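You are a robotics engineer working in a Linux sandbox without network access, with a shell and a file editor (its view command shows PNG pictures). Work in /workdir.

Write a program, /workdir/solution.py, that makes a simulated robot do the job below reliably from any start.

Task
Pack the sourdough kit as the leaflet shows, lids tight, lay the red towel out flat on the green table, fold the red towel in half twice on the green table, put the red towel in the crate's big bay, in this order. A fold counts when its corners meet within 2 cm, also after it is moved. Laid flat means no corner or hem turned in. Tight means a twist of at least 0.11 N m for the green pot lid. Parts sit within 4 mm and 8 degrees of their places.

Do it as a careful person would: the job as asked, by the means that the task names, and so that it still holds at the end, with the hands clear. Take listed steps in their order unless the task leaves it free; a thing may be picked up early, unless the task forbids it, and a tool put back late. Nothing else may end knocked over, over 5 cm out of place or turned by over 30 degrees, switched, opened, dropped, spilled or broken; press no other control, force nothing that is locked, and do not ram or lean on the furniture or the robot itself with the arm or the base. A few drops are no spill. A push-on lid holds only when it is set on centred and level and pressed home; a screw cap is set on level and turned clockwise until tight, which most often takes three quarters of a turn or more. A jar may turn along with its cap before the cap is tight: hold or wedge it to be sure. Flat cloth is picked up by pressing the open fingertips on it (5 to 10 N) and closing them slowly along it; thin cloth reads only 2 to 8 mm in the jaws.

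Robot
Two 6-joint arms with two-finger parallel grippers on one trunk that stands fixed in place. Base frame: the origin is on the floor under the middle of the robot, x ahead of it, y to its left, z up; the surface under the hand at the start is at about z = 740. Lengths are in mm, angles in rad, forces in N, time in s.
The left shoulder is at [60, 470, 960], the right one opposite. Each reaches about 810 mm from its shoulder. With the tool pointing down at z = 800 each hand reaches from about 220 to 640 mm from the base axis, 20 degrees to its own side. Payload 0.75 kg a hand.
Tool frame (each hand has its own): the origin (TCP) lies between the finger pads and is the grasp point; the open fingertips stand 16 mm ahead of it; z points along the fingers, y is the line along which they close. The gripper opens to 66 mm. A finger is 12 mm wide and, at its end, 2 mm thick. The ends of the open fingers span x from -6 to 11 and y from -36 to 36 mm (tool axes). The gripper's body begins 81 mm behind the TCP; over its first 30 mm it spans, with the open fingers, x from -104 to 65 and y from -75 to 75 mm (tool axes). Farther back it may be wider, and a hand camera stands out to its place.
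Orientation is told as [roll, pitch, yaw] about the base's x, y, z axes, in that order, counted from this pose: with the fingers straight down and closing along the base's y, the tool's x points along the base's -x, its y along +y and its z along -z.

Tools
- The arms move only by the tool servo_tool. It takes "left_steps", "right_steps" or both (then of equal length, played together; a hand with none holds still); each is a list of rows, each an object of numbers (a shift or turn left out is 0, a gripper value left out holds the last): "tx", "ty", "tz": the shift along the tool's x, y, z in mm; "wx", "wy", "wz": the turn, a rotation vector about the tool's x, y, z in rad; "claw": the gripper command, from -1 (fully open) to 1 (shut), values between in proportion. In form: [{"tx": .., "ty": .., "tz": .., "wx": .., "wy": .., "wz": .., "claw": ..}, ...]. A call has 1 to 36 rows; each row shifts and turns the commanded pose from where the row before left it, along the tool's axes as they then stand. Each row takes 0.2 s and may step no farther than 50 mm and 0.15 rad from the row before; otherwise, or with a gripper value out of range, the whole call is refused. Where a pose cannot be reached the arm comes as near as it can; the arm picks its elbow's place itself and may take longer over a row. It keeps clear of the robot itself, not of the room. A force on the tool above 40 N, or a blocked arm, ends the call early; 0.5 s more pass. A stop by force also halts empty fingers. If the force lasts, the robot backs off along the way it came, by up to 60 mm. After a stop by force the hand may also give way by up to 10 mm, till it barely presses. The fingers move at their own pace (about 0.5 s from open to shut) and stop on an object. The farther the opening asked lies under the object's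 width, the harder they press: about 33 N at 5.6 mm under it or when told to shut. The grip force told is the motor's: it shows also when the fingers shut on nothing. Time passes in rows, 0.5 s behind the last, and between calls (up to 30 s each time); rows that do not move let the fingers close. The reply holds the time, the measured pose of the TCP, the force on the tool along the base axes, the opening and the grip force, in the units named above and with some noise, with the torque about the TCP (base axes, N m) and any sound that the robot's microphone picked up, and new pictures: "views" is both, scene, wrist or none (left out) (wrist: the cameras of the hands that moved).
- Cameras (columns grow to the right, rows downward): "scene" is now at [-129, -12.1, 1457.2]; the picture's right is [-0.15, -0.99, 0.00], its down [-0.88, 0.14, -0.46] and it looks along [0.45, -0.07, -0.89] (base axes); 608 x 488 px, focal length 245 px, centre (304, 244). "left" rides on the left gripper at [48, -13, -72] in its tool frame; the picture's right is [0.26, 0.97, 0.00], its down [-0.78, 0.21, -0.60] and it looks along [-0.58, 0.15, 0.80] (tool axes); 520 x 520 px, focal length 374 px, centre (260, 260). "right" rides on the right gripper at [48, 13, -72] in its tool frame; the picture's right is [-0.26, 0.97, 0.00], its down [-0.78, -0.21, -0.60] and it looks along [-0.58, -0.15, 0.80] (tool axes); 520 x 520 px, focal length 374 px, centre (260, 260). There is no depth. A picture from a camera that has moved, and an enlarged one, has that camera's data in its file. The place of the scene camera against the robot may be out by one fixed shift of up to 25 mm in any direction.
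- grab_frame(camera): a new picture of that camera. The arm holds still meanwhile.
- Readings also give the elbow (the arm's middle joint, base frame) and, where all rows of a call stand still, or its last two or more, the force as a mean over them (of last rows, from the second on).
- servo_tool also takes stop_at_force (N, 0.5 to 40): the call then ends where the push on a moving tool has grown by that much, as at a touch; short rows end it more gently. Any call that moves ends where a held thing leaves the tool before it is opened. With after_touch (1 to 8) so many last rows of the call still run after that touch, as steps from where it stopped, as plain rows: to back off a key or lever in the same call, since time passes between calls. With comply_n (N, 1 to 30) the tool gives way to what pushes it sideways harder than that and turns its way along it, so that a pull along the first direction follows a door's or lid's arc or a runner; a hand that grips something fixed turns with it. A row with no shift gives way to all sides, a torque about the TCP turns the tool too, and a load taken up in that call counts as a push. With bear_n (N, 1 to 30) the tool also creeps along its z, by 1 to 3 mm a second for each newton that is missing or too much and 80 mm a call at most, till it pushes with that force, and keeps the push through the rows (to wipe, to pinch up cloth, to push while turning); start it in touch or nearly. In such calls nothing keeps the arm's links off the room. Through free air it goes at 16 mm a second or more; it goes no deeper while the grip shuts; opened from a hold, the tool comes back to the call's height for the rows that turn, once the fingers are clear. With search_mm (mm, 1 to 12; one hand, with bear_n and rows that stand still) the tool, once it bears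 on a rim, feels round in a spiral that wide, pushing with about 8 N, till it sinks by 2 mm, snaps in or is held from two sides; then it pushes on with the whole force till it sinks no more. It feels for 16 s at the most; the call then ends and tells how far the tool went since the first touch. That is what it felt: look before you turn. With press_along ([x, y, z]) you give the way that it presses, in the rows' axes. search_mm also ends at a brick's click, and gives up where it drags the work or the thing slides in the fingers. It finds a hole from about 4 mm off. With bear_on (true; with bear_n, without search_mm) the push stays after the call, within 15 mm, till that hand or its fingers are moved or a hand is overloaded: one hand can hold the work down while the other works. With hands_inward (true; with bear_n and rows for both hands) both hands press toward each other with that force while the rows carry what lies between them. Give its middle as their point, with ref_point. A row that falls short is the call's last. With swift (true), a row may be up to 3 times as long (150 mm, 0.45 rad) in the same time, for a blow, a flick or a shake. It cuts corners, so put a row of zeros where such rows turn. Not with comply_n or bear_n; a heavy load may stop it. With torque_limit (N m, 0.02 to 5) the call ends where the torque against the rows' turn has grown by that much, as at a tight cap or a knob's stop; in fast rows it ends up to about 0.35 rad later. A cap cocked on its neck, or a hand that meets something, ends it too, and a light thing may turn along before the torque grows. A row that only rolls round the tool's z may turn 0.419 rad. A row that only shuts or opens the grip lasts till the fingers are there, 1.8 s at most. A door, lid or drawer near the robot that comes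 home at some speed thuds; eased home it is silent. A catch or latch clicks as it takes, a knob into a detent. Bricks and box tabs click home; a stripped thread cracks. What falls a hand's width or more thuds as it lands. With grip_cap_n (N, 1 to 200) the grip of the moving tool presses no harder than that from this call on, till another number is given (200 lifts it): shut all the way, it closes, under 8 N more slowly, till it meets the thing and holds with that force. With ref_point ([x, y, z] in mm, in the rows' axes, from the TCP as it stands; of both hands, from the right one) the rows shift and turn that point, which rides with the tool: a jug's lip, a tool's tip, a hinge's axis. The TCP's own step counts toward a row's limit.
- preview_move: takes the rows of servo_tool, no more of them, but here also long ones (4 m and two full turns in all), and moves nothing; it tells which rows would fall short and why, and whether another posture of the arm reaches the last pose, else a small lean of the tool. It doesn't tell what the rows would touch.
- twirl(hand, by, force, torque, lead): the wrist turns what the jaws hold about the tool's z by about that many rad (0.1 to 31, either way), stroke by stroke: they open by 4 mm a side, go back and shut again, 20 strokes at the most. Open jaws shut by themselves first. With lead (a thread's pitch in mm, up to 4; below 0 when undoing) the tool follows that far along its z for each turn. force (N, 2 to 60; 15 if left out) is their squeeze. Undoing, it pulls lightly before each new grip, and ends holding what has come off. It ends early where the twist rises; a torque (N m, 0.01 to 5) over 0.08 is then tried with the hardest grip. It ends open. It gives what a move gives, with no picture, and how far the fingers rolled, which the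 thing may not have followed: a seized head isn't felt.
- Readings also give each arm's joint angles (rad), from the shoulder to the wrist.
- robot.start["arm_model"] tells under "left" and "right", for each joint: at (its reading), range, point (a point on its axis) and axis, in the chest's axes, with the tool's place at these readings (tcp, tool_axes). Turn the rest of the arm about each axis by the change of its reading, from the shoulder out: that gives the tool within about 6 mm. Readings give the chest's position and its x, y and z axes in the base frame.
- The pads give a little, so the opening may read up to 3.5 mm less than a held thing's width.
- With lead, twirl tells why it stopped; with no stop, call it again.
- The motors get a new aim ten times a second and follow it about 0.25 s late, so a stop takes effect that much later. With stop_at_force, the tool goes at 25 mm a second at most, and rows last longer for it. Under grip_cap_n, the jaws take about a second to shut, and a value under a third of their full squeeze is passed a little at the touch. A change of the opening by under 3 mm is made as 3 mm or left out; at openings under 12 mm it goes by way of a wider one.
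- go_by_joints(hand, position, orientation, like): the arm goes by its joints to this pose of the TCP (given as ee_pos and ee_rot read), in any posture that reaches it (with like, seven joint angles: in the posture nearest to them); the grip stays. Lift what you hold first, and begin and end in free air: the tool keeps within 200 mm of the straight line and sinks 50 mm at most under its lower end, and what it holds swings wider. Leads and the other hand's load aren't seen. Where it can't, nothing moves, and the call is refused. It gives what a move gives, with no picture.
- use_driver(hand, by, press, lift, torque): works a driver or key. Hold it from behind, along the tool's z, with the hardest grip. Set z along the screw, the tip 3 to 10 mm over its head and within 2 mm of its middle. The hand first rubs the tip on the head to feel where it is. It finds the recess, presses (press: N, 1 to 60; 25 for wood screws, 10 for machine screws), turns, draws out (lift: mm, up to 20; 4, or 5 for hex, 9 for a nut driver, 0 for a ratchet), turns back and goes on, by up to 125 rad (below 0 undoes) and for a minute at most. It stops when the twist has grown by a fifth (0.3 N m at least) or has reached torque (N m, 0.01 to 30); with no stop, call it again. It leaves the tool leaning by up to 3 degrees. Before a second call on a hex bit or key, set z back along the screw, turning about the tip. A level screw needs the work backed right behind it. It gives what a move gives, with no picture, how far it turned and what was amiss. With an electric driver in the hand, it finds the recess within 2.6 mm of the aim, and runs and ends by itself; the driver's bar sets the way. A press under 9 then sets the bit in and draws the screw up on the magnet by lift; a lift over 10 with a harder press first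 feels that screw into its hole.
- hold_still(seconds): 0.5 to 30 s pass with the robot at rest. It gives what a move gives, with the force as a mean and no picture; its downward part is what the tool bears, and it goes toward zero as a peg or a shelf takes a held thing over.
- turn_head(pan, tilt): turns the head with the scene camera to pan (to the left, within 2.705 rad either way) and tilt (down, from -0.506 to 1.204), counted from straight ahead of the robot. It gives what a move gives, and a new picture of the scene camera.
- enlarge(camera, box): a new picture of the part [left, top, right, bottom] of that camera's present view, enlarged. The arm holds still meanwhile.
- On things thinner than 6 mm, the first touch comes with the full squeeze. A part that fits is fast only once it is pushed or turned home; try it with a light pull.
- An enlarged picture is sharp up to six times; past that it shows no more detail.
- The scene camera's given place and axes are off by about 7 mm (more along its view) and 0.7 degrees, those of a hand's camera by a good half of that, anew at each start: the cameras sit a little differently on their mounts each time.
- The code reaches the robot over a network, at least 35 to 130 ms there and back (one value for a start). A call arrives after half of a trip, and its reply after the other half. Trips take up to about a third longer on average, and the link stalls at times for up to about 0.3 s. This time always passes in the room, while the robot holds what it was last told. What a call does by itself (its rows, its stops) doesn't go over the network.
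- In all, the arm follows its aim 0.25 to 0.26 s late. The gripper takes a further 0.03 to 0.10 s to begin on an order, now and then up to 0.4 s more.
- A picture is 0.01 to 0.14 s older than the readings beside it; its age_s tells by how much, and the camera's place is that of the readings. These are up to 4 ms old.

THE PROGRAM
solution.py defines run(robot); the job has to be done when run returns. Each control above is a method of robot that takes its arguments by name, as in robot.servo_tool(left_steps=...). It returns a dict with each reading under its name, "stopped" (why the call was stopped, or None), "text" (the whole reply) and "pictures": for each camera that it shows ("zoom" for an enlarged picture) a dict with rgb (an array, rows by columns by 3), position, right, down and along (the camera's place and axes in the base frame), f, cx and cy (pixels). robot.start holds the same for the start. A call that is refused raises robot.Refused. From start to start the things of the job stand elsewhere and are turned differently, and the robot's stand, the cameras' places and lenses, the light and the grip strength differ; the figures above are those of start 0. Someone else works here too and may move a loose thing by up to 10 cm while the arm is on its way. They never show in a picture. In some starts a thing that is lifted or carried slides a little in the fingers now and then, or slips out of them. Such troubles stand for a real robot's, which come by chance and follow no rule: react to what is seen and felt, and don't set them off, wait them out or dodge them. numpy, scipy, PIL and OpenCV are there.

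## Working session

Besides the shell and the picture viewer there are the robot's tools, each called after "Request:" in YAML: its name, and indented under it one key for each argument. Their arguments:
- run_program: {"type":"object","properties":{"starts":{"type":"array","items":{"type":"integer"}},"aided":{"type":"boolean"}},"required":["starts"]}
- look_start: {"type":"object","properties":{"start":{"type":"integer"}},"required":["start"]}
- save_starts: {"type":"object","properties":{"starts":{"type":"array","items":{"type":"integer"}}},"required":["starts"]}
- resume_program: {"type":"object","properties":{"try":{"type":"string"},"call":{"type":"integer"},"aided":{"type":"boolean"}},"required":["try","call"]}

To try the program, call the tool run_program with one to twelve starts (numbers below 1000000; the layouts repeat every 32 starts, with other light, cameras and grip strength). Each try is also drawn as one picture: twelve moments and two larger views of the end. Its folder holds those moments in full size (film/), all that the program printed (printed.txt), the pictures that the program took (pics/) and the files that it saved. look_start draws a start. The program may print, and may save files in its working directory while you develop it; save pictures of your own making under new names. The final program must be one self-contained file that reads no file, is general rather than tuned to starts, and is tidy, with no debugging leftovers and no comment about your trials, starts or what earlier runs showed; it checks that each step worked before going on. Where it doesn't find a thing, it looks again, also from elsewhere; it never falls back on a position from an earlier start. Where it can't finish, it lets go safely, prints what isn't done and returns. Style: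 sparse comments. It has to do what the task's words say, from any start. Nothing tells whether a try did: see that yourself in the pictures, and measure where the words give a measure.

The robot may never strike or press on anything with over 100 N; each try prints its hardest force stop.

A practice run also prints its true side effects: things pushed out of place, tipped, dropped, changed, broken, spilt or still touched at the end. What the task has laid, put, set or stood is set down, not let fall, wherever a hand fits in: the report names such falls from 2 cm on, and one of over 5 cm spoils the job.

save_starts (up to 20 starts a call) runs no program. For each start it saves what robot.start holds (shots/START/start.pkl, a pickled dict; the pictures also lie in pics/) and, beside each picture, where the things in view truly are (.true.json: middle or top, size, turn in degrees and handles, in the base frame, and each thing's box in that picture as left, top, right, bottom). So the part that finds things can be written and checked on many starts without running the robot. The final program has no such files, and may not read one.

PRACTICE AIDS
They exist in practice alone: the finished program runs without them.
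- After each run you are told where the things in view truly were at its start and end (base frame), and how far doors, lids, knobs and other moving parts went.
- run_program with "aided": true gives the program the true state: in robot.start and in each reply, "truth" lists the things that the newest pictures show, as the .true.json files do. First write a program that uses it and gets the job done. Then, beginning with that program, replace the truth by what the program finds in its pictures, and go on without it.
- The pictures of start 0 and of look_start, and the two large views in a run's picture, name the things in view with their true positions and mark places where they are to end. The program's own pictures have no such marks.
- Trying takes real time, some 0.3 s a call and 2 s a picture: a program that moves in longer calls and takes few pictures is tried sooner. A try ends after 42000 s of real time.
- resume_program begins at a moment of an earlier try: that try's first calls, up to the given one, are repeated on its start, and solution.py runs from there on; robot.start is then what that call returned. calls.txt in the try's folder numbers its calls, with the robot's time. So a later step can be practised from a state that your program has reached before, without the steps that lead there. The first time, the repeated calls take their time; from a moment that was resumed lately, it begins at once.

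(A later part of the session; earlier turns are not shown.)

```bash
cd /workdir && cat src/30_kin.py src/40_rig.py
```

```text
# ---------------------------------------------------------------- arm geometry

UPPER = np.array([59.4, 0, 300.0])
LINKS = (0 * Z, UPPER, 300 * Z, 0 * Z, 199.7 * Z, 0 * Z)
AXES = (Z, Y, Y, Z, Y, Z)
REACH = 602.0


def forward(shoulder, q):
    """The tool pose and its Jacobian."""
    p, R, joints = shoulder, np.eye(3), []
    for axis, link, angle in zip(AXES, LINKS, q):
        joints.append((p, R @ axis))
        R = R @ spin(axis * angle)
        p = p + R @ link
    return pose(p, R), np.array([np.r_[np.cross(axis, p - at), axis] for at, axis in joints]).T


def wrist(T):
    return carry(T, -LINKS[4])


def backward(shoulder, T):
    w = wrist(T) - shoulder
    a, b = norm(UPPER), norm(LINKS[2])
    d = min(norm(w), a + b - 0.01)
    rise = np.arccos((a * a + d * d - b * b) / (2 * a * d))
    bend = np.arccos((d * d - a * a - b * b) / (2 * a * b))
    crook = np.arctan2(UPPER[0], UPPER[2])
    q = [bearing(w), np.arctan2(norm(w[:2]), w[2]) - rise - crook, bend + crook]
    R = (spin(q[0] * Z) @ spin((q[1] + q[2]) * Y)).T @ T[:3, :3]
    return np.array(q + [bearing(R[:, 2]), np.arccos(np.clip(R[2, 2], -1, 1)), np.arctan2(R[2, 1], -R[2, 0])])


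def weight_moments(q):
    """Roughly what each joint bears of the arm's weight, in N m."""
    T, J = forward(0 * Z, q)
    hand = J[2] + np.cross(J[3:].T, -110 * T[:3, 2])[:, 2]
    upper, fore = (spin(q[1] * Y) @ UPPER)[0], 300 * np.sin(q[1] + q[2])
    return (-7 * hand + [0, 12 * upper + 4 * fore, 4 * fore, 0, 0, 0]) / 1000
# ---------------------------------------------------------------- the robot

OPEN = 66.0
TIP = np.array([3.4, 0, 15.7])
PAD = np.array([2.6, 0, 11.7])
FIXED = spread(0, 0, 0, 0, 0, 0)
STIFFNESS = np.array([345, 345, 345, 200, 200, 200]) * 1000.0
ROW_KEYS = ('tx', 'ty', 'tz', 'wx', 'wy', 'wz')


class Arm:
    """One arm. Poses are true ones: the errors of its readings are learnt from its camera."""

    def __init__(self, rig, side):
        self.rig, self.side = rig, side
        self.shoulder = np.array(rig.reply['arm_model'][side]['point'][1]) + np.round(rig.reply['chest position'])
        self.sign = np.sign(self.shoulder[1])
        self.errors = np.zeros(18)  # joint zeros, twist of the base, twist of the tool
        self.doubt = np.diag(np.r_[(DEG * np.array([1, .3, .4, 2.5, 2, 2.5])) ** 2,
                                   np.diag(spread(15, 15, 2, .15, .15, .1)), np.diag(spread(.8, .7, .5, .25, .3, .1))])
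        self.mount = inverse(self.reading) @ camera_pose(rig.reply['pictures'][side])
        self.slack = np.zeros(6)
        self.command = pose(self.compensated(self.angles)[:3, 3], downward(0))
        self.bias = np.zeros(6)
        self.aim = self.load = self.hold = None

    @property
    def reading(self):
        R = Rotation.from_euler('xyz', self.rig.reply[self.side + '_ee_rot']).as_matrix()
        return pose(self.rig.reply[self.side + '_ee_pos'], R @ downward(0))

    @property
    def angles(self):
        return backward(self.shoulder, self.reading)

    @property
    def width(self):
        return self.rig.reply[self.side + '_grip_width']

    @property
    def tool(self):
        return self.true(self.angles, self.errors)

    @property
    def tip(self):
        return carry(self.tool, TIP)

    def frames(self, errors):
        return nudged(pose(self.shoulder), errors[6:12]), nudged(pose(), errors[12:])

    def true(self, q, errors):
        base, tool = self.frames(errors)
        return base @ forward(0 * Z, q + errors[:6])[0] @ tool

    def joints(self, T):
        base, tool = self.frames(self.errors)
        return backward(0 * Z, inverse(base) @ T @ inverse(tool)) - self.errors[:6]

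    def strain(self, T):
        """0 where the arm reaches the pose with ease, 1 at its limits."""
        w = wrist(T) - self.shoulder - self.errors[6:9]
        if norm(w) > REACH:
            return (norm(w) - REACH) / 40 + 1
        q = self.joints(T)
        return max(0, (norm(w) - REACH) / 40 + 1, (220 - norm(w[:2])) / 70, (0.55 - q[4]) / 0.33, (q[4] - 1.9) / 0.25,
                   (abs(q[5]) - 2.5) / 0.45, (abs(q[3]) - 2.4) / 0.5, (q[1] - 1.1) / 0.11)

    def radial(self, point):
        return bearing(point[:2] - self.shoulder[:2])

    def compensated(self, q):
        """The command under which the joints come to rest at q, given their sag and friction."""
        load = weight_moments(q)
        friction = np.array([4.0, 3.6 + 1.15 * abs(load[1]), 7.0, 2.2, 1.8, 5.0])
        return forward(self.shoulder, q + (friction * self.slack - 2.9 * load) / 1000)[0]

    def path(self, goal, speed=210.0, start=None, least=1):
        start = self.tool if start is None else start
        qa, qb = self.joints(start), self.joints(goal)
        a, b = start[:3, 3], goal[:3, 3]
        halfway = self.true((qa + qb) / 2, self.errors)
        turn = norm(gap(start, halfway)[3:]) + norm(gap(halfway, goal)[3:])
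        count = int(np.ceil(max(norm(b - a) / (0.2 * speed), turn / 0.11, np.abs(qb - qa).max() / 0.2, least)))
        strides = np.ones(count) if count < 2 else np.r_[0.5, np.ones(count - 1), 0.6, 0.2]
        return [pose(a + s * (b - a), self.true(qa + s * (qb - qa), self.errors)[:3, :3])
                for s in np.cumsum(strides) / strides.sum()]

    def row(self, command):
        step = gap(pose(), inverse(self.command) @ command)
        step /= max(1, norm(step[:3]) / 49.5, norm(step[3:]) / 0.149)
        self.command = self.command @ nudged(pose(), step)
        return dict(zip(ROW_KEYS, map(float, step)))

    def rows(self, path):
        rows, last = [], self.angles
        for T in path:
            q = self.joints(T)
            self.slack = np.clip(self.slack + (q - last) / 0.004, -1, 1)
            rows.append(self.row(nudged(self.compensated(q), self.bias)))
            last = q
        return rows

    def resync(self):
        self.command, self.bias = self.reading, np.zeros(6)

    def go(self, *goals, **options):
        return self.rig.go(*[{self: goal} for goal in goals], **options)

    def miss(self, goal, point=TIP):
        return carry(self.tool, point) - carry(goal, point)

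    def nudge(self, by, point=TIP):
        """A small shift of a point of the tool. The wrist, whose joints stick least, makes most of it."""
        centre = wrist(self.command)
        lever = carry(self.command, point) - centre
        turn = 0.7 * np.cross(lever, by * (1, 1, 0)) / (lever @ lever)
        command = pose(centre + by - np.cross(turn, lever), spin(turn) @ self.command[:3, :3]) @ pose(LINKS[4])
        self.act([self.row(command)])

    def lower(self, goal, point=TIP, stride=3.0, push=6.0, gate=None):
        """Sinks to the goal in short steered steps, or till the command is ahead by push; returns the height left.

        Down to the height gate it sinks slowly unless it is well centred."""
        lag, miss = 0.0, self.miss(goal, point)
        for _ in range(40):
            if miss[2] < 0.7 or lag > push:
                break
            down = min(stride, miss[2] + 0.5)
            if gate is not None and gate + 1 < miss[2] < gate + 7 and norm(miss[:2]) > 1.0:
                down = 1.2
            self.nudge(np.r_[-0.6 * np.clip(miss[:2], -4, 4), -down], point)
            height, miss = miss[2], self.miss(goal, point)
            lag = max(0.85 * lag + down - (height - miss[2]), 0)
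            log('     lower', miss, '%.1f' % lag)  #DBG
        return miss[2]

    def pressing(self, force, start):
        """The command, past the pose start, under which the joints push straight down."""
        q = self.joints(start)
        return self.true(q - force * forward(0 * Z, q)[1][2] / STIFFNESS, self.errors)

    def press(self, force, start):
        return self.rig.follow({self: self.path(self.pressing(force, start), 80, self.aim)}, touching=True)

    def roll(self, angle, step=0.14, **options):
        """Turns the last joint alone."""
        count = int(np.ceil(abs(angle) / step))
        self.command = self.command @ pose(R=spin(angle * Z))
        return self.act([{'wz': float(angle / count)}] * count, **options)

    def grip(self, opening, steps=1, **options):
        claws = 1 - 2 * np.linspace(self.width, opening, steps + 1)[1:] / OPEN
        return self.act([{'claw': float(np.clip(claw, -1, 1))} for claw in claws], **options)

    def check_load(self):
        if self.load and self.width < max(self.load.girth(self.hold) - 12, 0.8):
            part, self.load = self.load, None
            part.T = None
            raise Trouble(f'the {part.name} slipped out of the fingers')

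    def act(self, rows, **options):
        reply = self.rig.call('servo_tool', **{self.side + '_steps': rows}, **options)
        if 'bear_n' in options or reply['stopped']:
            self.resync()
        return reply

    def picture(self):
        """What the hand's camera sees, placed in the tool frame."""
        shot = self.rig.call('grab_frame', camera=self.side)['pictures'][self.side]
        return View(shot['rgb'], self.mount, shot['f'], (shot['cx'], shot['cy']))

    def find_mount(self, views):
        """Places the camera by the outline of the open fingers, against the brightest of all the backgrounds."""
        view = View(np.max([view.rgb for view in views], 0), self.mount, views[0].f, views[0].centre + 0.5)
        fingers = Fingers(self.width)
        slide(view, fingers, [pose()], np.array(list(itertools.product(range(-12, 13), repeat=3))))
        view.T, fingers.T = inverse(fingers.T) @ view.T, pose()
        align(view, {fingers: FIXED}, (), spread(5, 4, 5, .3, .3, .3), (4, 3, 2, 2), self.mount, any_edge=True)
        log('  mount', self.side, '%.2f' % align(view, {fingers: FIXED}, reaches=(2,), any_edge=True)[0][fingers], tw(gap(self.mount, view.T)))  #DBG
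        self.mount = view.T

    def camera_model(self):
        """The camera's pose, and how it changes with the errors."""
        q = self.angles
        T = self.true(q, self.errors) @ self.mount
        return T, np.array([gap(T, self.true(q, self.errors + 1e-5 * e) @ self.mount) for e in np.eye(18)]).T * 1e5


class Rig:
    """The robot: both arms and the scene camera."""

    def __init__(self, robot):
        self.robot, self.reply = robot, robot.start
        self.left, self.right = Arm(self, 'left'), Arm(self, 'right')
        self.arms = self.left, self.right
        self.head, self.sounds = None, ''

    def call(self, name, **arguments):
        try:
            reply = getattr(self.robot, name)(**arguments)
        except self.robot.Refused as refusal:
            for arm in self.arms:
                arm.resync()
            raise Trouble(f'a call was refused: {refusal}') from None
        record(name, arguments, reply)  #DBG
        self.sounds += str(reply.get('heard', ''))
        if 'left_ee_pos' in reply:
            self.reply = reply
        return reply

    def follow(self, paths, rest=0, touching=False, **options):
        """Plays the paths together; tells whether they ran to their end."""
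        count = max(map(len, paths.values())) + rest
        for arm, path in paths.items():
            arm.aim = path[-1]
        rows = {arm: arm.rows(path + path[-1:] * (count - len(path))) for arm, path in paths.items()}
        for at in range(0, count, 36):
            reply = self.call('servo_tool', **{arm.side + '_steps': rows[arm][at:at + 36] for arm in paths},
                              **options)
            if reply['stopped'] or any('out of reach' in key for key in reply):
                for arm in paths:
                    arm.resync()
                return False
        if not touching:
            for arm in paths:
                arm.bias = gap(arm.compensated(arm.angles), arm.command)
        return True

    def go(self, *legs, speed=210.0, **options):
        """Moves the arms in step through the legs, each of which gives a pose for every arm that moves."""
        paths = {arm: [arm.tool] for arm in legs[0]}
        for leg in legs:
            count = max(len(arm.path(goal, speed, paths[arm][-1])) for arm, goal in leg.items())
            for arm, goal in leg.items():
                paths[arm] += arm.path(goal, speed, paths[arm][-1], max(count - 2, 1))
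        return self.follow({arm: path[1:] for arm, path in paths.items()}, **options)

    def park(self, arms=None):
        paths = {}
        for arm in arms or self.arms:
            goal = pose([290, arm.sign * 620, 1000], downward(0))
            if norm(gap(arm.tool, goal)[:3]) > 40:
                raised = shifted(arm.tool, max(900 - arm.tool[2, 3], 0) * Z)
                paths[arm] = arm.path(raised) + arm.path(goal, start=raised)
        if paths:
            self.follow(paths)

    def face(self, pan, tilt):
        self.call('turn_head', pan=pan, tilt=tilt)
        self.call('hold_still', seconds=0.5)
        shot = self.call('grab_frame', camera='scene')['pictures']['scene']
        self.head = View(shot['rgb'], camera_pose(shot), shot['f'], (shot['cx'], shot['cy']))

    def overview(self, points, f):
        """An enlarged scene picture of focal length f, tiled so as to cover the points."""
        size = self.head.size
        pixels = np.clip(self.head.project(points), 0, size)
        tile = size * self.head.f / f
        counts = np.minimum(np.ceil(np.ptp(pixels, axis=0) / tile - 0.02), size // tile).astype(int)
        corner = np.clip((pixels.min(0) + pixels.max(0) - counts * tile) / 2, 0, size - counts * tile)
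        shots = [[self.call('enlarge', camera='scene', box=np.r_[corner + tile * (i, j), corner + tile * (i + 1, j + 1)]
                            .tolist())['pictures']['zoom'] for i in range(counts[0])] for j in range(counts[1])]
        shot = shots[0][0]
        return View(np.vstack([np.hstack([shot['rgb'] for shot in row]) for row in shots]),
                    self.head.T, shot['f'], (shot['cx'], shot['cy']))
```

```bash
cd /workdir && cat src/50_scene.py src/55_plan.py
```

```text
# ---------------------------------------------------------------- what is on the table

POTS = (('green', 52, 62), ('yellow', 47, 56), ('purple', 42, 50), ('blue', 37, 44))
CELL = 4.0
GRID = np.stack(np.meshgrid(np.arange(140, 1080, CELL), np.arange(-920, 800, CELL), TABLE, indexing='ij'), -1)[:, :, 0]
STILL = spread(.4, .4, 0, 0, 0, .1)
LOOSE = spread(12, 12, 0, 0, 0, 8)
HALF_TURN = pose(R=spin(np.pi * Z))


def disk(radius):
    return cv2.getStructuringElement(cv2.MORPH_ELLIPSE, (2 * radius + 1,) * 2)


def morph(mask, operation, radius):
    return cv2.morphologyEx(np.uint8(mask), operation, disk(radius)) > 0


def cells(points):
    return np.clip(np.rint((points[..., :2] - GRID[0, 0, :2]) / CELL), 0, np.array(GRID.shape[:2]) - 1).astype(np.int32)


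def footprint(points):
    hull = cv2.convexHull(cells(points)[:, ::-1].copy())
    return cv2.fillConvexPoly(np.zeros(GRID.shape[:2], np.float32), hull, 1.0)


class Scene:
    """The things on the table, as last seen."""

    def __init__(self, rig):
        self.rig = rig
        self.table, self.crate = Table(), Crate()
        self.pots, self.lids = [], []
        for (tint, width, height), (x, y, _) in zip(POTS, Crate.HOLES):
            r = width / 2
            self.pots.append(Thing(tint + ' pot', tint, [drum(r + .1, .4, height - 14), drum(r - 2.6, 20, height - 1.3)],
                                   [((0, 0, height), r - 4.6)], pose([x, y, Crate.FLOOR])))
            self.lids.append(Thing(tint + ' lid', tint, [drum(r + .85, 0, 14.5)],
                                   seat=pose([x, y, Crate.FLOOR + height - 11])))
        self.brush = Thing('brush', 'wood', [drum(18.3, .4, 22), drum(19, 22, 31.5), drum(12.5, 42, 53.5)],
                           seat=pose([*Crate.HOLES[4][:2], Crate.FLOOR]))
        self.scraper = Thing('scraper', 'white', [block((-40, -2, 0), (40, 2, 60))],
                             seat=pose(Crate.SLOT + Crate.FLOOR * Z))
        self.rest = Thing('scraper rest', 'wood', [block((-40, -20, 0), (40, 20, 6)), block((-36, -7, 6), (36, 7, 18))])
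        self.rest.width, self.rest.turns = 14, 1
        self.parts = [self.scraper, self.brush] + self.pots + self.lids
        self.packed = []
        self.towel = self.leaflet = self.home = None

    @property
    def known(self):
        return [thing for thing in [self.crate, self.rest] + self.parts if thing.T is not None]

    def on_table(self, points, margin=0.0):
        return (np.abs(carry(inverse(self.table.T), points)[..., :2]) < self.table.solids[0][1][:2] - margin).all(-1)

    def overview(self):
        low, high, _ = self.table.solids[0]
        corners = [[x, y, z] for x, z in ((low[0] - 15, 0), (high[0], 45)) for y in (low[1] - 20, high[1] + 20)]
        return self.rig.overview(carry(self.table.T, corners), 1080)

    def find_table(self):
        """Finds the table and the crate, and from their edges the scene camera's true pose."""
        self.rig.face(0.0, 0.85)
        head = self.rig.head
        patches = blobs(morph(sample(head.tint('table'), head.project(GRID)) > 0.5, cv2.MORPH_OPEN, 3), 10000)
        if not patches:
            raise Trouble('the green table is not in view')
        low, high = np.percentile(GRID[patches[0]], (0.5, 99.5), axis=0)
        self.table.T = standing([high[0] - 345, (low[1] + high[1]) / 2])
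        view = self.overview()
        doubt, free = spread(1, 1, 20, 1.5, 1.5, 1.5), spread(80, 80, 0, 0, 0, 0)
        align(view, {self.table: free}, (), doubt, (40, 30, 20, 10, 6, 3), head.T)
        self.find_crate(view)
        align(view, {self.table: free, self.crate: LOOSE}, [self.crate], doubt, (4, 2, 2), head.T)
        head.T = view.T
        return view

    def best_place(self, view, thing, guesses, reach=24):
        """Tries the guessed poses and leaves the thing at the best; returns how well it fits there."""
        options = []
        others = self.known
        for thing.T in guesses:
            score, shift = match(view, [(thing.tint, trace(view, thing, others))], reach)
            middle = thing.middle
            options.append((score, shifted(thing.T, view.onto(view.project(middle) + shift, middle[2]) - middle)))
        fits = []
        for score, thing.T in sorted(options, key=lambda option: -option[0])[:4]:
            found = align(view, {thing: LOOSE}, others)[0][thing]
            fits.append(((score + found) / 2 + (overlap(view, thing, others) - 0.7 if thing.is_round else 0), thing.T))
        score, thing.T = max(fits, key=first, default=(0, None))
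        return score

    def find_crate(self, view):
        warm = (np.abs(view.chroma - np.float32([.28, -.42])) < (.21, .32)).all(2).astype(np.float32)
        plan = (sample(warm, view.project(GRID + 18 * Z)) > 0.5) & self.on_table(GRID)
        guesses = []
        for patch in blobs(morph(ndimage.binary_fill_holes(plan), cv2.MORPH_OPEN, 4), 2000)[:1]:
            centre, (a, b), angle = cv2.minAreaRect(np.float32(GRID[patch][:, :2]))
            guesses = [standing(centre, (angle + 90 * (a > b) + half + more) * DEG)
                       for half in (0, 180) for more in (-4, -2, 0, 2, 4)]
        if self.crate.T is not None:
            guesses.append(self.crate.T)
        if self.best_place(view, self.crate, guesses) < 0.35:
            raise Trouble('the crate is not in view')
        self.follow_crate()

    def follow_crate(self):
        for part in self.packed:
            part.T = self.crate.T @ part.seat

    def ground(self, point):
        """The height of what lies under the point."""
        x, y, _ = carry(inverse(self.crate.T), point)
        if abs(x) < 126 and abs(y) < 195:
            return TABLE + (Crate.DECK if y < -65 else Crate.FLOOR)
        return TABLE + 3 * (self.towel[tuple(cells(point))] > 30)

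    def postures(self, view, part, pixel, fallen):
        """The poses in which the part may stand or lie where that pixel shows it."""
        rise = part.width / 2 if fallen else part.height / 2 + 6 * (part is self.scraper and not part.was_held)
        z = TABLE + Crate.DECK
        for _ in range(2):
            z = min(z, self.ground(view.onto(pixel, z + rise)))
        middle = view.onto(pixel, z + rise)
        if not self.on_table(middle) or any(norm(other.middle - middle) < 30 for other in self.known
                                            if other.tint == part.tint and other is not self.crate):
            return []
        yaws = range(-180, 0, 15) if not part.is_round else range(0, 360, 20) if fallen else [0]
        return [part.posed(middle, yaw * DEG, fallen) for yaw in yaws]

    def find_part(self, view, part, pixels=None, trust=0.1):
        """Looks for the part where it was, and standing or lying at the pixels or at any patch of its tint."""
        options = [(0.2, None)]
        if pixels is None:
            options = [(0.3 if part in self.pots else 0.52 if part.is_round else 0.42, None)]
            marked = morph(view.tint(part.tint) > 0.5, cv2.MORPH_OPEN, 1)
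            sizes, centres = cv2.connectedComponentsWithStats(np.uint8(marked))[2:]
            pixels = centres[(sizes[:, 4] > 120) & (sizes[:, 4] < 15000)]
        if part.T is not None:
            options.append((self.best_place(view, part, [part.T], 30) + trust, part.T))
        for fallen in (False, True)[:1 + (part.height > 20)]:
            part.T = None
            guesses = [T for pixel in pixels for T in self.postures(view, part, pixel, fallen)]
            if part.was_held and part in self.parts and not fallen:
                guesses.append(self.crate.T @ part.seat)
            options.append((self.best_place(view, part, guesses) - 0.04 * fallen, part.T))
        log('  find', part.name, [round(float(o[0]), 2) for o in options[1:]])  #DBG
        part.T = max(options, key=first)[1]

    def find_rest(self, view):
        """Its home is where it last stood with the scraper in it."""
        blade, before = self.scraper.T, self.rest.T
        if blade is not None and not self.scraper.was_held and tilt(blade) < 0.5:
            self.rest.T = self.home = shifted(blade, -6 * Z)
        elif before is not None:
            self.find_part(view, self.rest)
            found = before if self.rest.T is None else self.rest.T
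            self.rest.T = found if found[:3, 0] @ before[:3, 0] > 0 else found @ HALF_TURN

    def find_clutter(self, view):
        """Estimates the heights of the towel and of the leaflet, which leans away from its foot."""
        inside = self.on_table(GRID, 12)
        self.towel = np.zeros(GRID.shape[:2], np.float32)
        red = (sample(view.tint('red'), view.project(GRID + 12 * Z)) > 0.5) & inside
        for patch in blobs(morph(red, cv2.MORPH_CLOSE, 4), 300):
            self.towel[patch] = np.minimum(15 + 1.5 * CELL * ndimage.distance_transform_edt(patch), 60)[patch]
        self.leaflet = np.zeros_like(self.towel)
        white = (sample(view.tint('white'), view.project(GRID)) > 0.5) & inside
        for patch in blobs(morph(morph(white, cv2.MORPH_CLOSE, 1), cv2.MORPH_OPEN, 2), 1200):
            behind = np.cumsum(footprint(GRID[patch]), axis=0) * CELL
            self.leaflet = np.maximum(self.leaflet, np.minimum(2.8 * behind, 280), dtype=np.float32)

    def check_seat(self, view, part):
        """Takes a part off the packed ones if it clearly lies somewhere else."""
        self.find_part(view, part, trust=0.35)
        if part.T is not None and norm(part.middle - carry(self.crate.T @ part.seat, part.height / 2 * Z)) > 35:
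            log('UNPACKED', part.name)  #DBG
            self.packed.remove(part)
        self.follow_crate()

    def survey(self, handled=None):
        """Looks at the whole table with the arms out of the way."""
        self.rig.park()
        if self.table.T is None:
            view = self.find_table()
        else:
            view = self.overview()
            self.find_crate(view)
        self.find_clutter(view)
        if handled in self.packed:
            self.check_seat(view, handled)
        wanted = [part for part in self.parts[::-1] if part not in self.packed]
        for part in wanted:
            self.find_part(view, part)
        align(view, {part: LOOSE for part in wanted if part.T is not None}, self.known)
        self.find_rest(view)
        show('survey', view, self.known + [self.table], self.known)  #DBG

    def search(self, part):
        """Looks for a part that the scene camera misses through the hands' cameras."""
        for (x, y), arm in itertools.product(((300, 330), (270, 60), (480, 220), (480, 520)), self.rig.arms):
            spot = np.array([x, arm.sign * y, 1030])
            self.rig.park([other for other in self.rig.arms if other is not arm])
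            arm.go(reaching(arm, spot, downward(arm.radial(spot))), rest=2)
            view = arm.picture()
            Fingers(arm.width).mask(view)
            view.T = arm.tool @ arm.mount
            self.find_part(view, part)
            show('search', view, self.known, self.known)  #DBG
            if part.T is not None:
                return
        raise Trouble(f'the {part.name} is nowhere to be seen')

    def sight(self, arm, target=None, view=None):
        """Looks through the hand's camera: places what it holds and the target, and learns the arm's errors.

        Returns the share of each thing's outline that was seen."""
        view = view or arm.picture()
        view.T = arm.mount
        Fingers(arm.width).mask(view)
        held = self.check_hold(arm, view) if arm.load and arm.load.is_round else 0
        expected, slopes = arm.camera_model()
        doubt = slopes @ arm.doubt @ slopes.T + spread(.3, .3, .3, .08, .08, .08)
        others = self.known
        marks = [thing for thing in others if all(a.load is not thing for a in self.rig.arms)]
        view.T, reaches = expected, (6, 4, 2.5, 2)
        if np.trace(doubt[3:, 3:]) > (0.8 * DEG) ** 2 or np.trace(doubt[:3, :3]) > 4 ** 2:
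            aim(view, marks, others, 88, range(-9, 10, 3))
            aim(view, marks, others, 16, range(-2, 3))
            reaches = (20, 14, 10, 8) + reaches
        elif target is self.crate or target is self.rest:
            self.best_place(view, target, [target.T], 30)
        elif target is not None:
            self.find_part(view, target, [view.project(target.middle)])
            if target.T is None:
                show('lost', view)  #DBG
                raise Trouble(f'the {target.name} is no longer where it was')
        loose = {thing: LOOSE if thing is target else spread(1.5, 1.5, 1, 1, 1, .1) if thing in self.packed else STILL
                 for thing in marks}
        found, left = align(view, {**loose, self.table: spread(.4, .4, .3, 0, 0, .03)}, others, doubt, reaches, expected)
        change = gap(expected, view.T)
        if max(found.values()) > 0.6 and change @ np.linalg.solve(doubt, change) < 40:
            gain = arm.doubt @ slopes.T @ np.linalg.inv(doubt)
            arm.errors += gain @ change
            arm.doubt -= gain @ (doubt - left) @ gain.T
            arm.doubt[6:9, 6:9] += 0.02 * np.eye(3)
        log('  sight', arm.side, tw(change), 'chi %.1f' % (change @ np.linalg.solve(doubt, change)), 'held %.2f' % held, {t.name: round(float(f), 1) for t, f in found.items() if f > 0 or t is target})  #DBG
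        if arm.load:
            arm.load.T, found[arm.load] = arm.tool @ arm.hold, held
        if target is not None:
            seen = arm.tool @ arm.mount @ inverse(view.T) @ target.T
            target.T = shifted(target.T, (seen[:3, 3] - target.foot) * (1, 1, 0))
        show(arm.side, view, others + [self.table], others)  #DBG
        self.follow_crate()
        return found

    def check_hold(self, arm, view):
        """Finds how a round part sits in the fingers, where it may have slid or pivoted."""
        part = arm.load
        pivoted = [pose(PAD, spin(angle * DEG * Y)) @ pose(-PAD) @ arm.hold for angle in range(-18, 19, 3)]
        slide(view, part, pivoted, np.array([[x, 0, z] for x in range(-8, 9) for z in range(-8, 11)]))
        found = align(view, {part: spread(2, 1, 2, 2, 3, 1)}, reaches=(7, 5, 3, 2, 2), any_edge=True)[0][part]
        log('  hold', part.name, '%.2f' % found, tw(gap(arm.hold, part.T)))  #DBG
        show('hold', view, [part])  #DBG
        if found > 0.6:
            arm.hold = part.T
        part.T = arm.tool @ arm.hold
        return found

    def follow_moved_crate(self):
        """Finds the crate again near its last place, while an arm may hide some of it."""
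        guesses = [self.crate.T @ pose(R=spin(angle * DEG * Z)) for angle in range(-30, 31, 3)]
        if self.best_place(self.overview(), self.crate, guesses, 120) < 0.3:
            raise Trouble('the crate is not in view')
        self.follow_crate()

    def check_blade(self, arm):
        """Finds from the scene camera how the scraper sits in the fingers."""
        part = arm.load
        part.T = arm.tool @ arm.hold
        view = self.rig.overview(part.middle + [[-20, -20, -20], [20, 20, 20]], 1400)
        axes = np.kron(np.eye(2), part.T[:3, :3])
        found = align(view, {part: axes @ spread(6, .3, 6, .1, 8, .1) @ axes.T}, reaches=(20, 14, 9, 6, 4, 2.5))[0][part]
        log('  blade', '%.2f' % found, tw(gap(arm.hold, inverse(arm.tool) @ part.T)))  #DBG
        show('blade', view, [part])  #DBG
        if found > 0.35:
            arm.hold = inverse(arm.tool) @ part.T
        part.T = arm.tool @ arm.hold
        truth(part)  #DBG

    def calibrate(self):
        """Shows each hand's camera the things on its side from several poses."""
        parts = np.mean([part.foot for part in self.parts if part.T is not None], 0)
        marks = {self.rig.left: parts, self.rig.right: carry(self.crate.T, -80 * Y)}
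        stations = []
        for turn, lean, back, z in ((0, 0, 150, 1010), (-60, 0, 120, 930), (0, 28, 190, 920), (60, 0, 120, 930)):
            goals = {}
            for arm, mark in marks.items():
                yaw = arm.radial(mark) + turn * DEG
                spot = (mark - back * heading(yaw) - arm.shoulder)[:2]
                spot = arm.shoulder[:2] + unit(spot) * np.clip(norm(spot), 240 + 3 * lean, 430)
                goals[arm] = pose([*spot, z], downward(bearing(mark[:2] - spot + 40 * heading(yaw)[:2]), lean * DEG))
            self.rig.go(goals, rest=2)
            stations.append((self.rig.reply, {arm: arm.picture() for arm in marks}))
        for arm in marks:
            arm.find_mount([views[arm] for _, views in stations])
        for self.rig.reply, views in stations:
            for arm, view in views.items():
                self.sight(arm, view=view)
# ---------------------------------------------------------------- keeping clear

PLATE = 200, 833  # front edge and top of the plate that bears the arms
BODY = np.array([[x, y, -81.0] for x in np.linspace(-104, 65, 13) for y in np.linspace(-75, 75, 11)
                 if abs(x) < 50 or abs(y) < 40]
                + [[65, y, z] for z in np.linspace(-72, -150, 6) for y in np.linspace(-45, 45, 7)])


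def hand_points(opening):
    fingers = [[x, side * (opening / 2 + y), TIP[2] - d] for d in range(0, 97, 8) for side in (-1, 1)
               for x in np.linspace(-3 - .353 * d, 10 + .196 * d, 3 + d // 30) for y in (.095 * d, 2 + .445 * d)]
    return np.vstack([fingers, BODY])


def reaching(arm, point, R, least=0, toward=None):
    """The pose with the fingertips at the point and the axes R leant outward by as nearly least degrees as will do."""
    axis, options = np.cross(heading(arm.radial(point) if toward is None else toward), Z), []
    for lean in sorted(range(0, 85, 2), key=lambda lean: abs(lean - least)):
        T = pose(point, spin(lean * DEG * axis) @ R) @ pose(-TIP)
        options.append((arm.strain(T), T))
        if options[-1][0] < 0.6:
            break
    return min(options, key=first)[1]


class Relief:
    """How high things stand on the table, widened by margins of -1 to 4 cells; the first leaves out the soft towel."""

    def __init__(self, scene, *without):
        hard = TABLE + scene.leaflet
        hard[GRID[..., 0] < PLATE[0]] = PLATE[1]
        for thing in scene.known:
            if thing not in without:
                for corners in thing.corners():
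                    corners = carry(thing.T, corners)
                    hard = np.maximum(hard, footprint(corners) * np.float32(corners[:, 2].max()))
        self.rig, self.heights = scene.rig, hard if 'towel' in without else np.maximum(hard, TABLE + scene.towel)
        self.maps = np.array([cv2.erode(hard, disk(1))] + [cv2.dilate(self.heights, disk(margin)) for margin in range(5)])

    def depths(self, points):
        """How deep the points reach into the relief, for each margin."""
        i, j = cells(points).T
        return (self.maps[:, i, j] - points[:, 2]).max(1)

    def cost(self, arm, T, points, rise=80):
        """How awkward and how tight the pose is; about 40 at the limit of what can be done."""
        strain = max(arm.strain(T), arm.strain(shifted(T, rise * Z)))
        if strain > 1:
            return np.inf
        depths, q = self.depths(carry(T, points)), arm.joints(T)
        return (np.inf if depths[0] > 0 else
                np.clip(depths[1:], 0, 8) @ (6, 2, 1, .5, .3) + 40 * strain ** 3 + 2 * abs(q[3]) + 1.5 * q[5] ** 2)

    def best_pose(self, arm, part, place, hold, play):
        """The cost and the tool pose of the best way to have the part, held so, at that place, with play for the fingers."""
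        points, best = hand_points(min(part.girth(hold) + play, OPEN)), (np.inf, None)
        for turn in range(part.turns):
            T = place @ pose(R=spin(2 * np.pi * turn / part.turns * Z)) @ inverse(hold)
            if abs(T[2, 1]) < 0.15:
                best = min(best, (self.cost(arm, T, points), T), key=first)
        return best

    def route(self, arm, goal):
        """Up, across over everything and down to the goal."""
        points, path = hand_points(arm.width), [arm.tool]
        if arm.load:
            points = np.vstack([points] + [carry(arm.hold, corners) for corners in arm.load.corners()])
        top = max(T[2, 3] + self.depths(carry(T, points))[-1] for T in path + arm.path(goal, 60)) + 15
        if not arm.load and norm(arm.miss(goal)[:2]) > 40:
            top = max(top, TABLE + 95)
        for T in [shifted(T, (top - T[2, 3]) * Z) for T in (arm.tool, goal) if T[2, 3] < top] + [goal]:
            path += arm.path(T, start=path[-1])
        return path[1:]

    def travel(self, goals, rest=2):
        for _ in range(3):
            self.rig.follow({arm: self.route(arm, goal) for arm, goal in goals.items()}, rest)
            for arm in goals:
                arm.check_load()
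            if all(norm(arm.miss(goal)) < 12 for arm, goal in goals.items()):
                return
        raise Trouble('an arm is held up')
```

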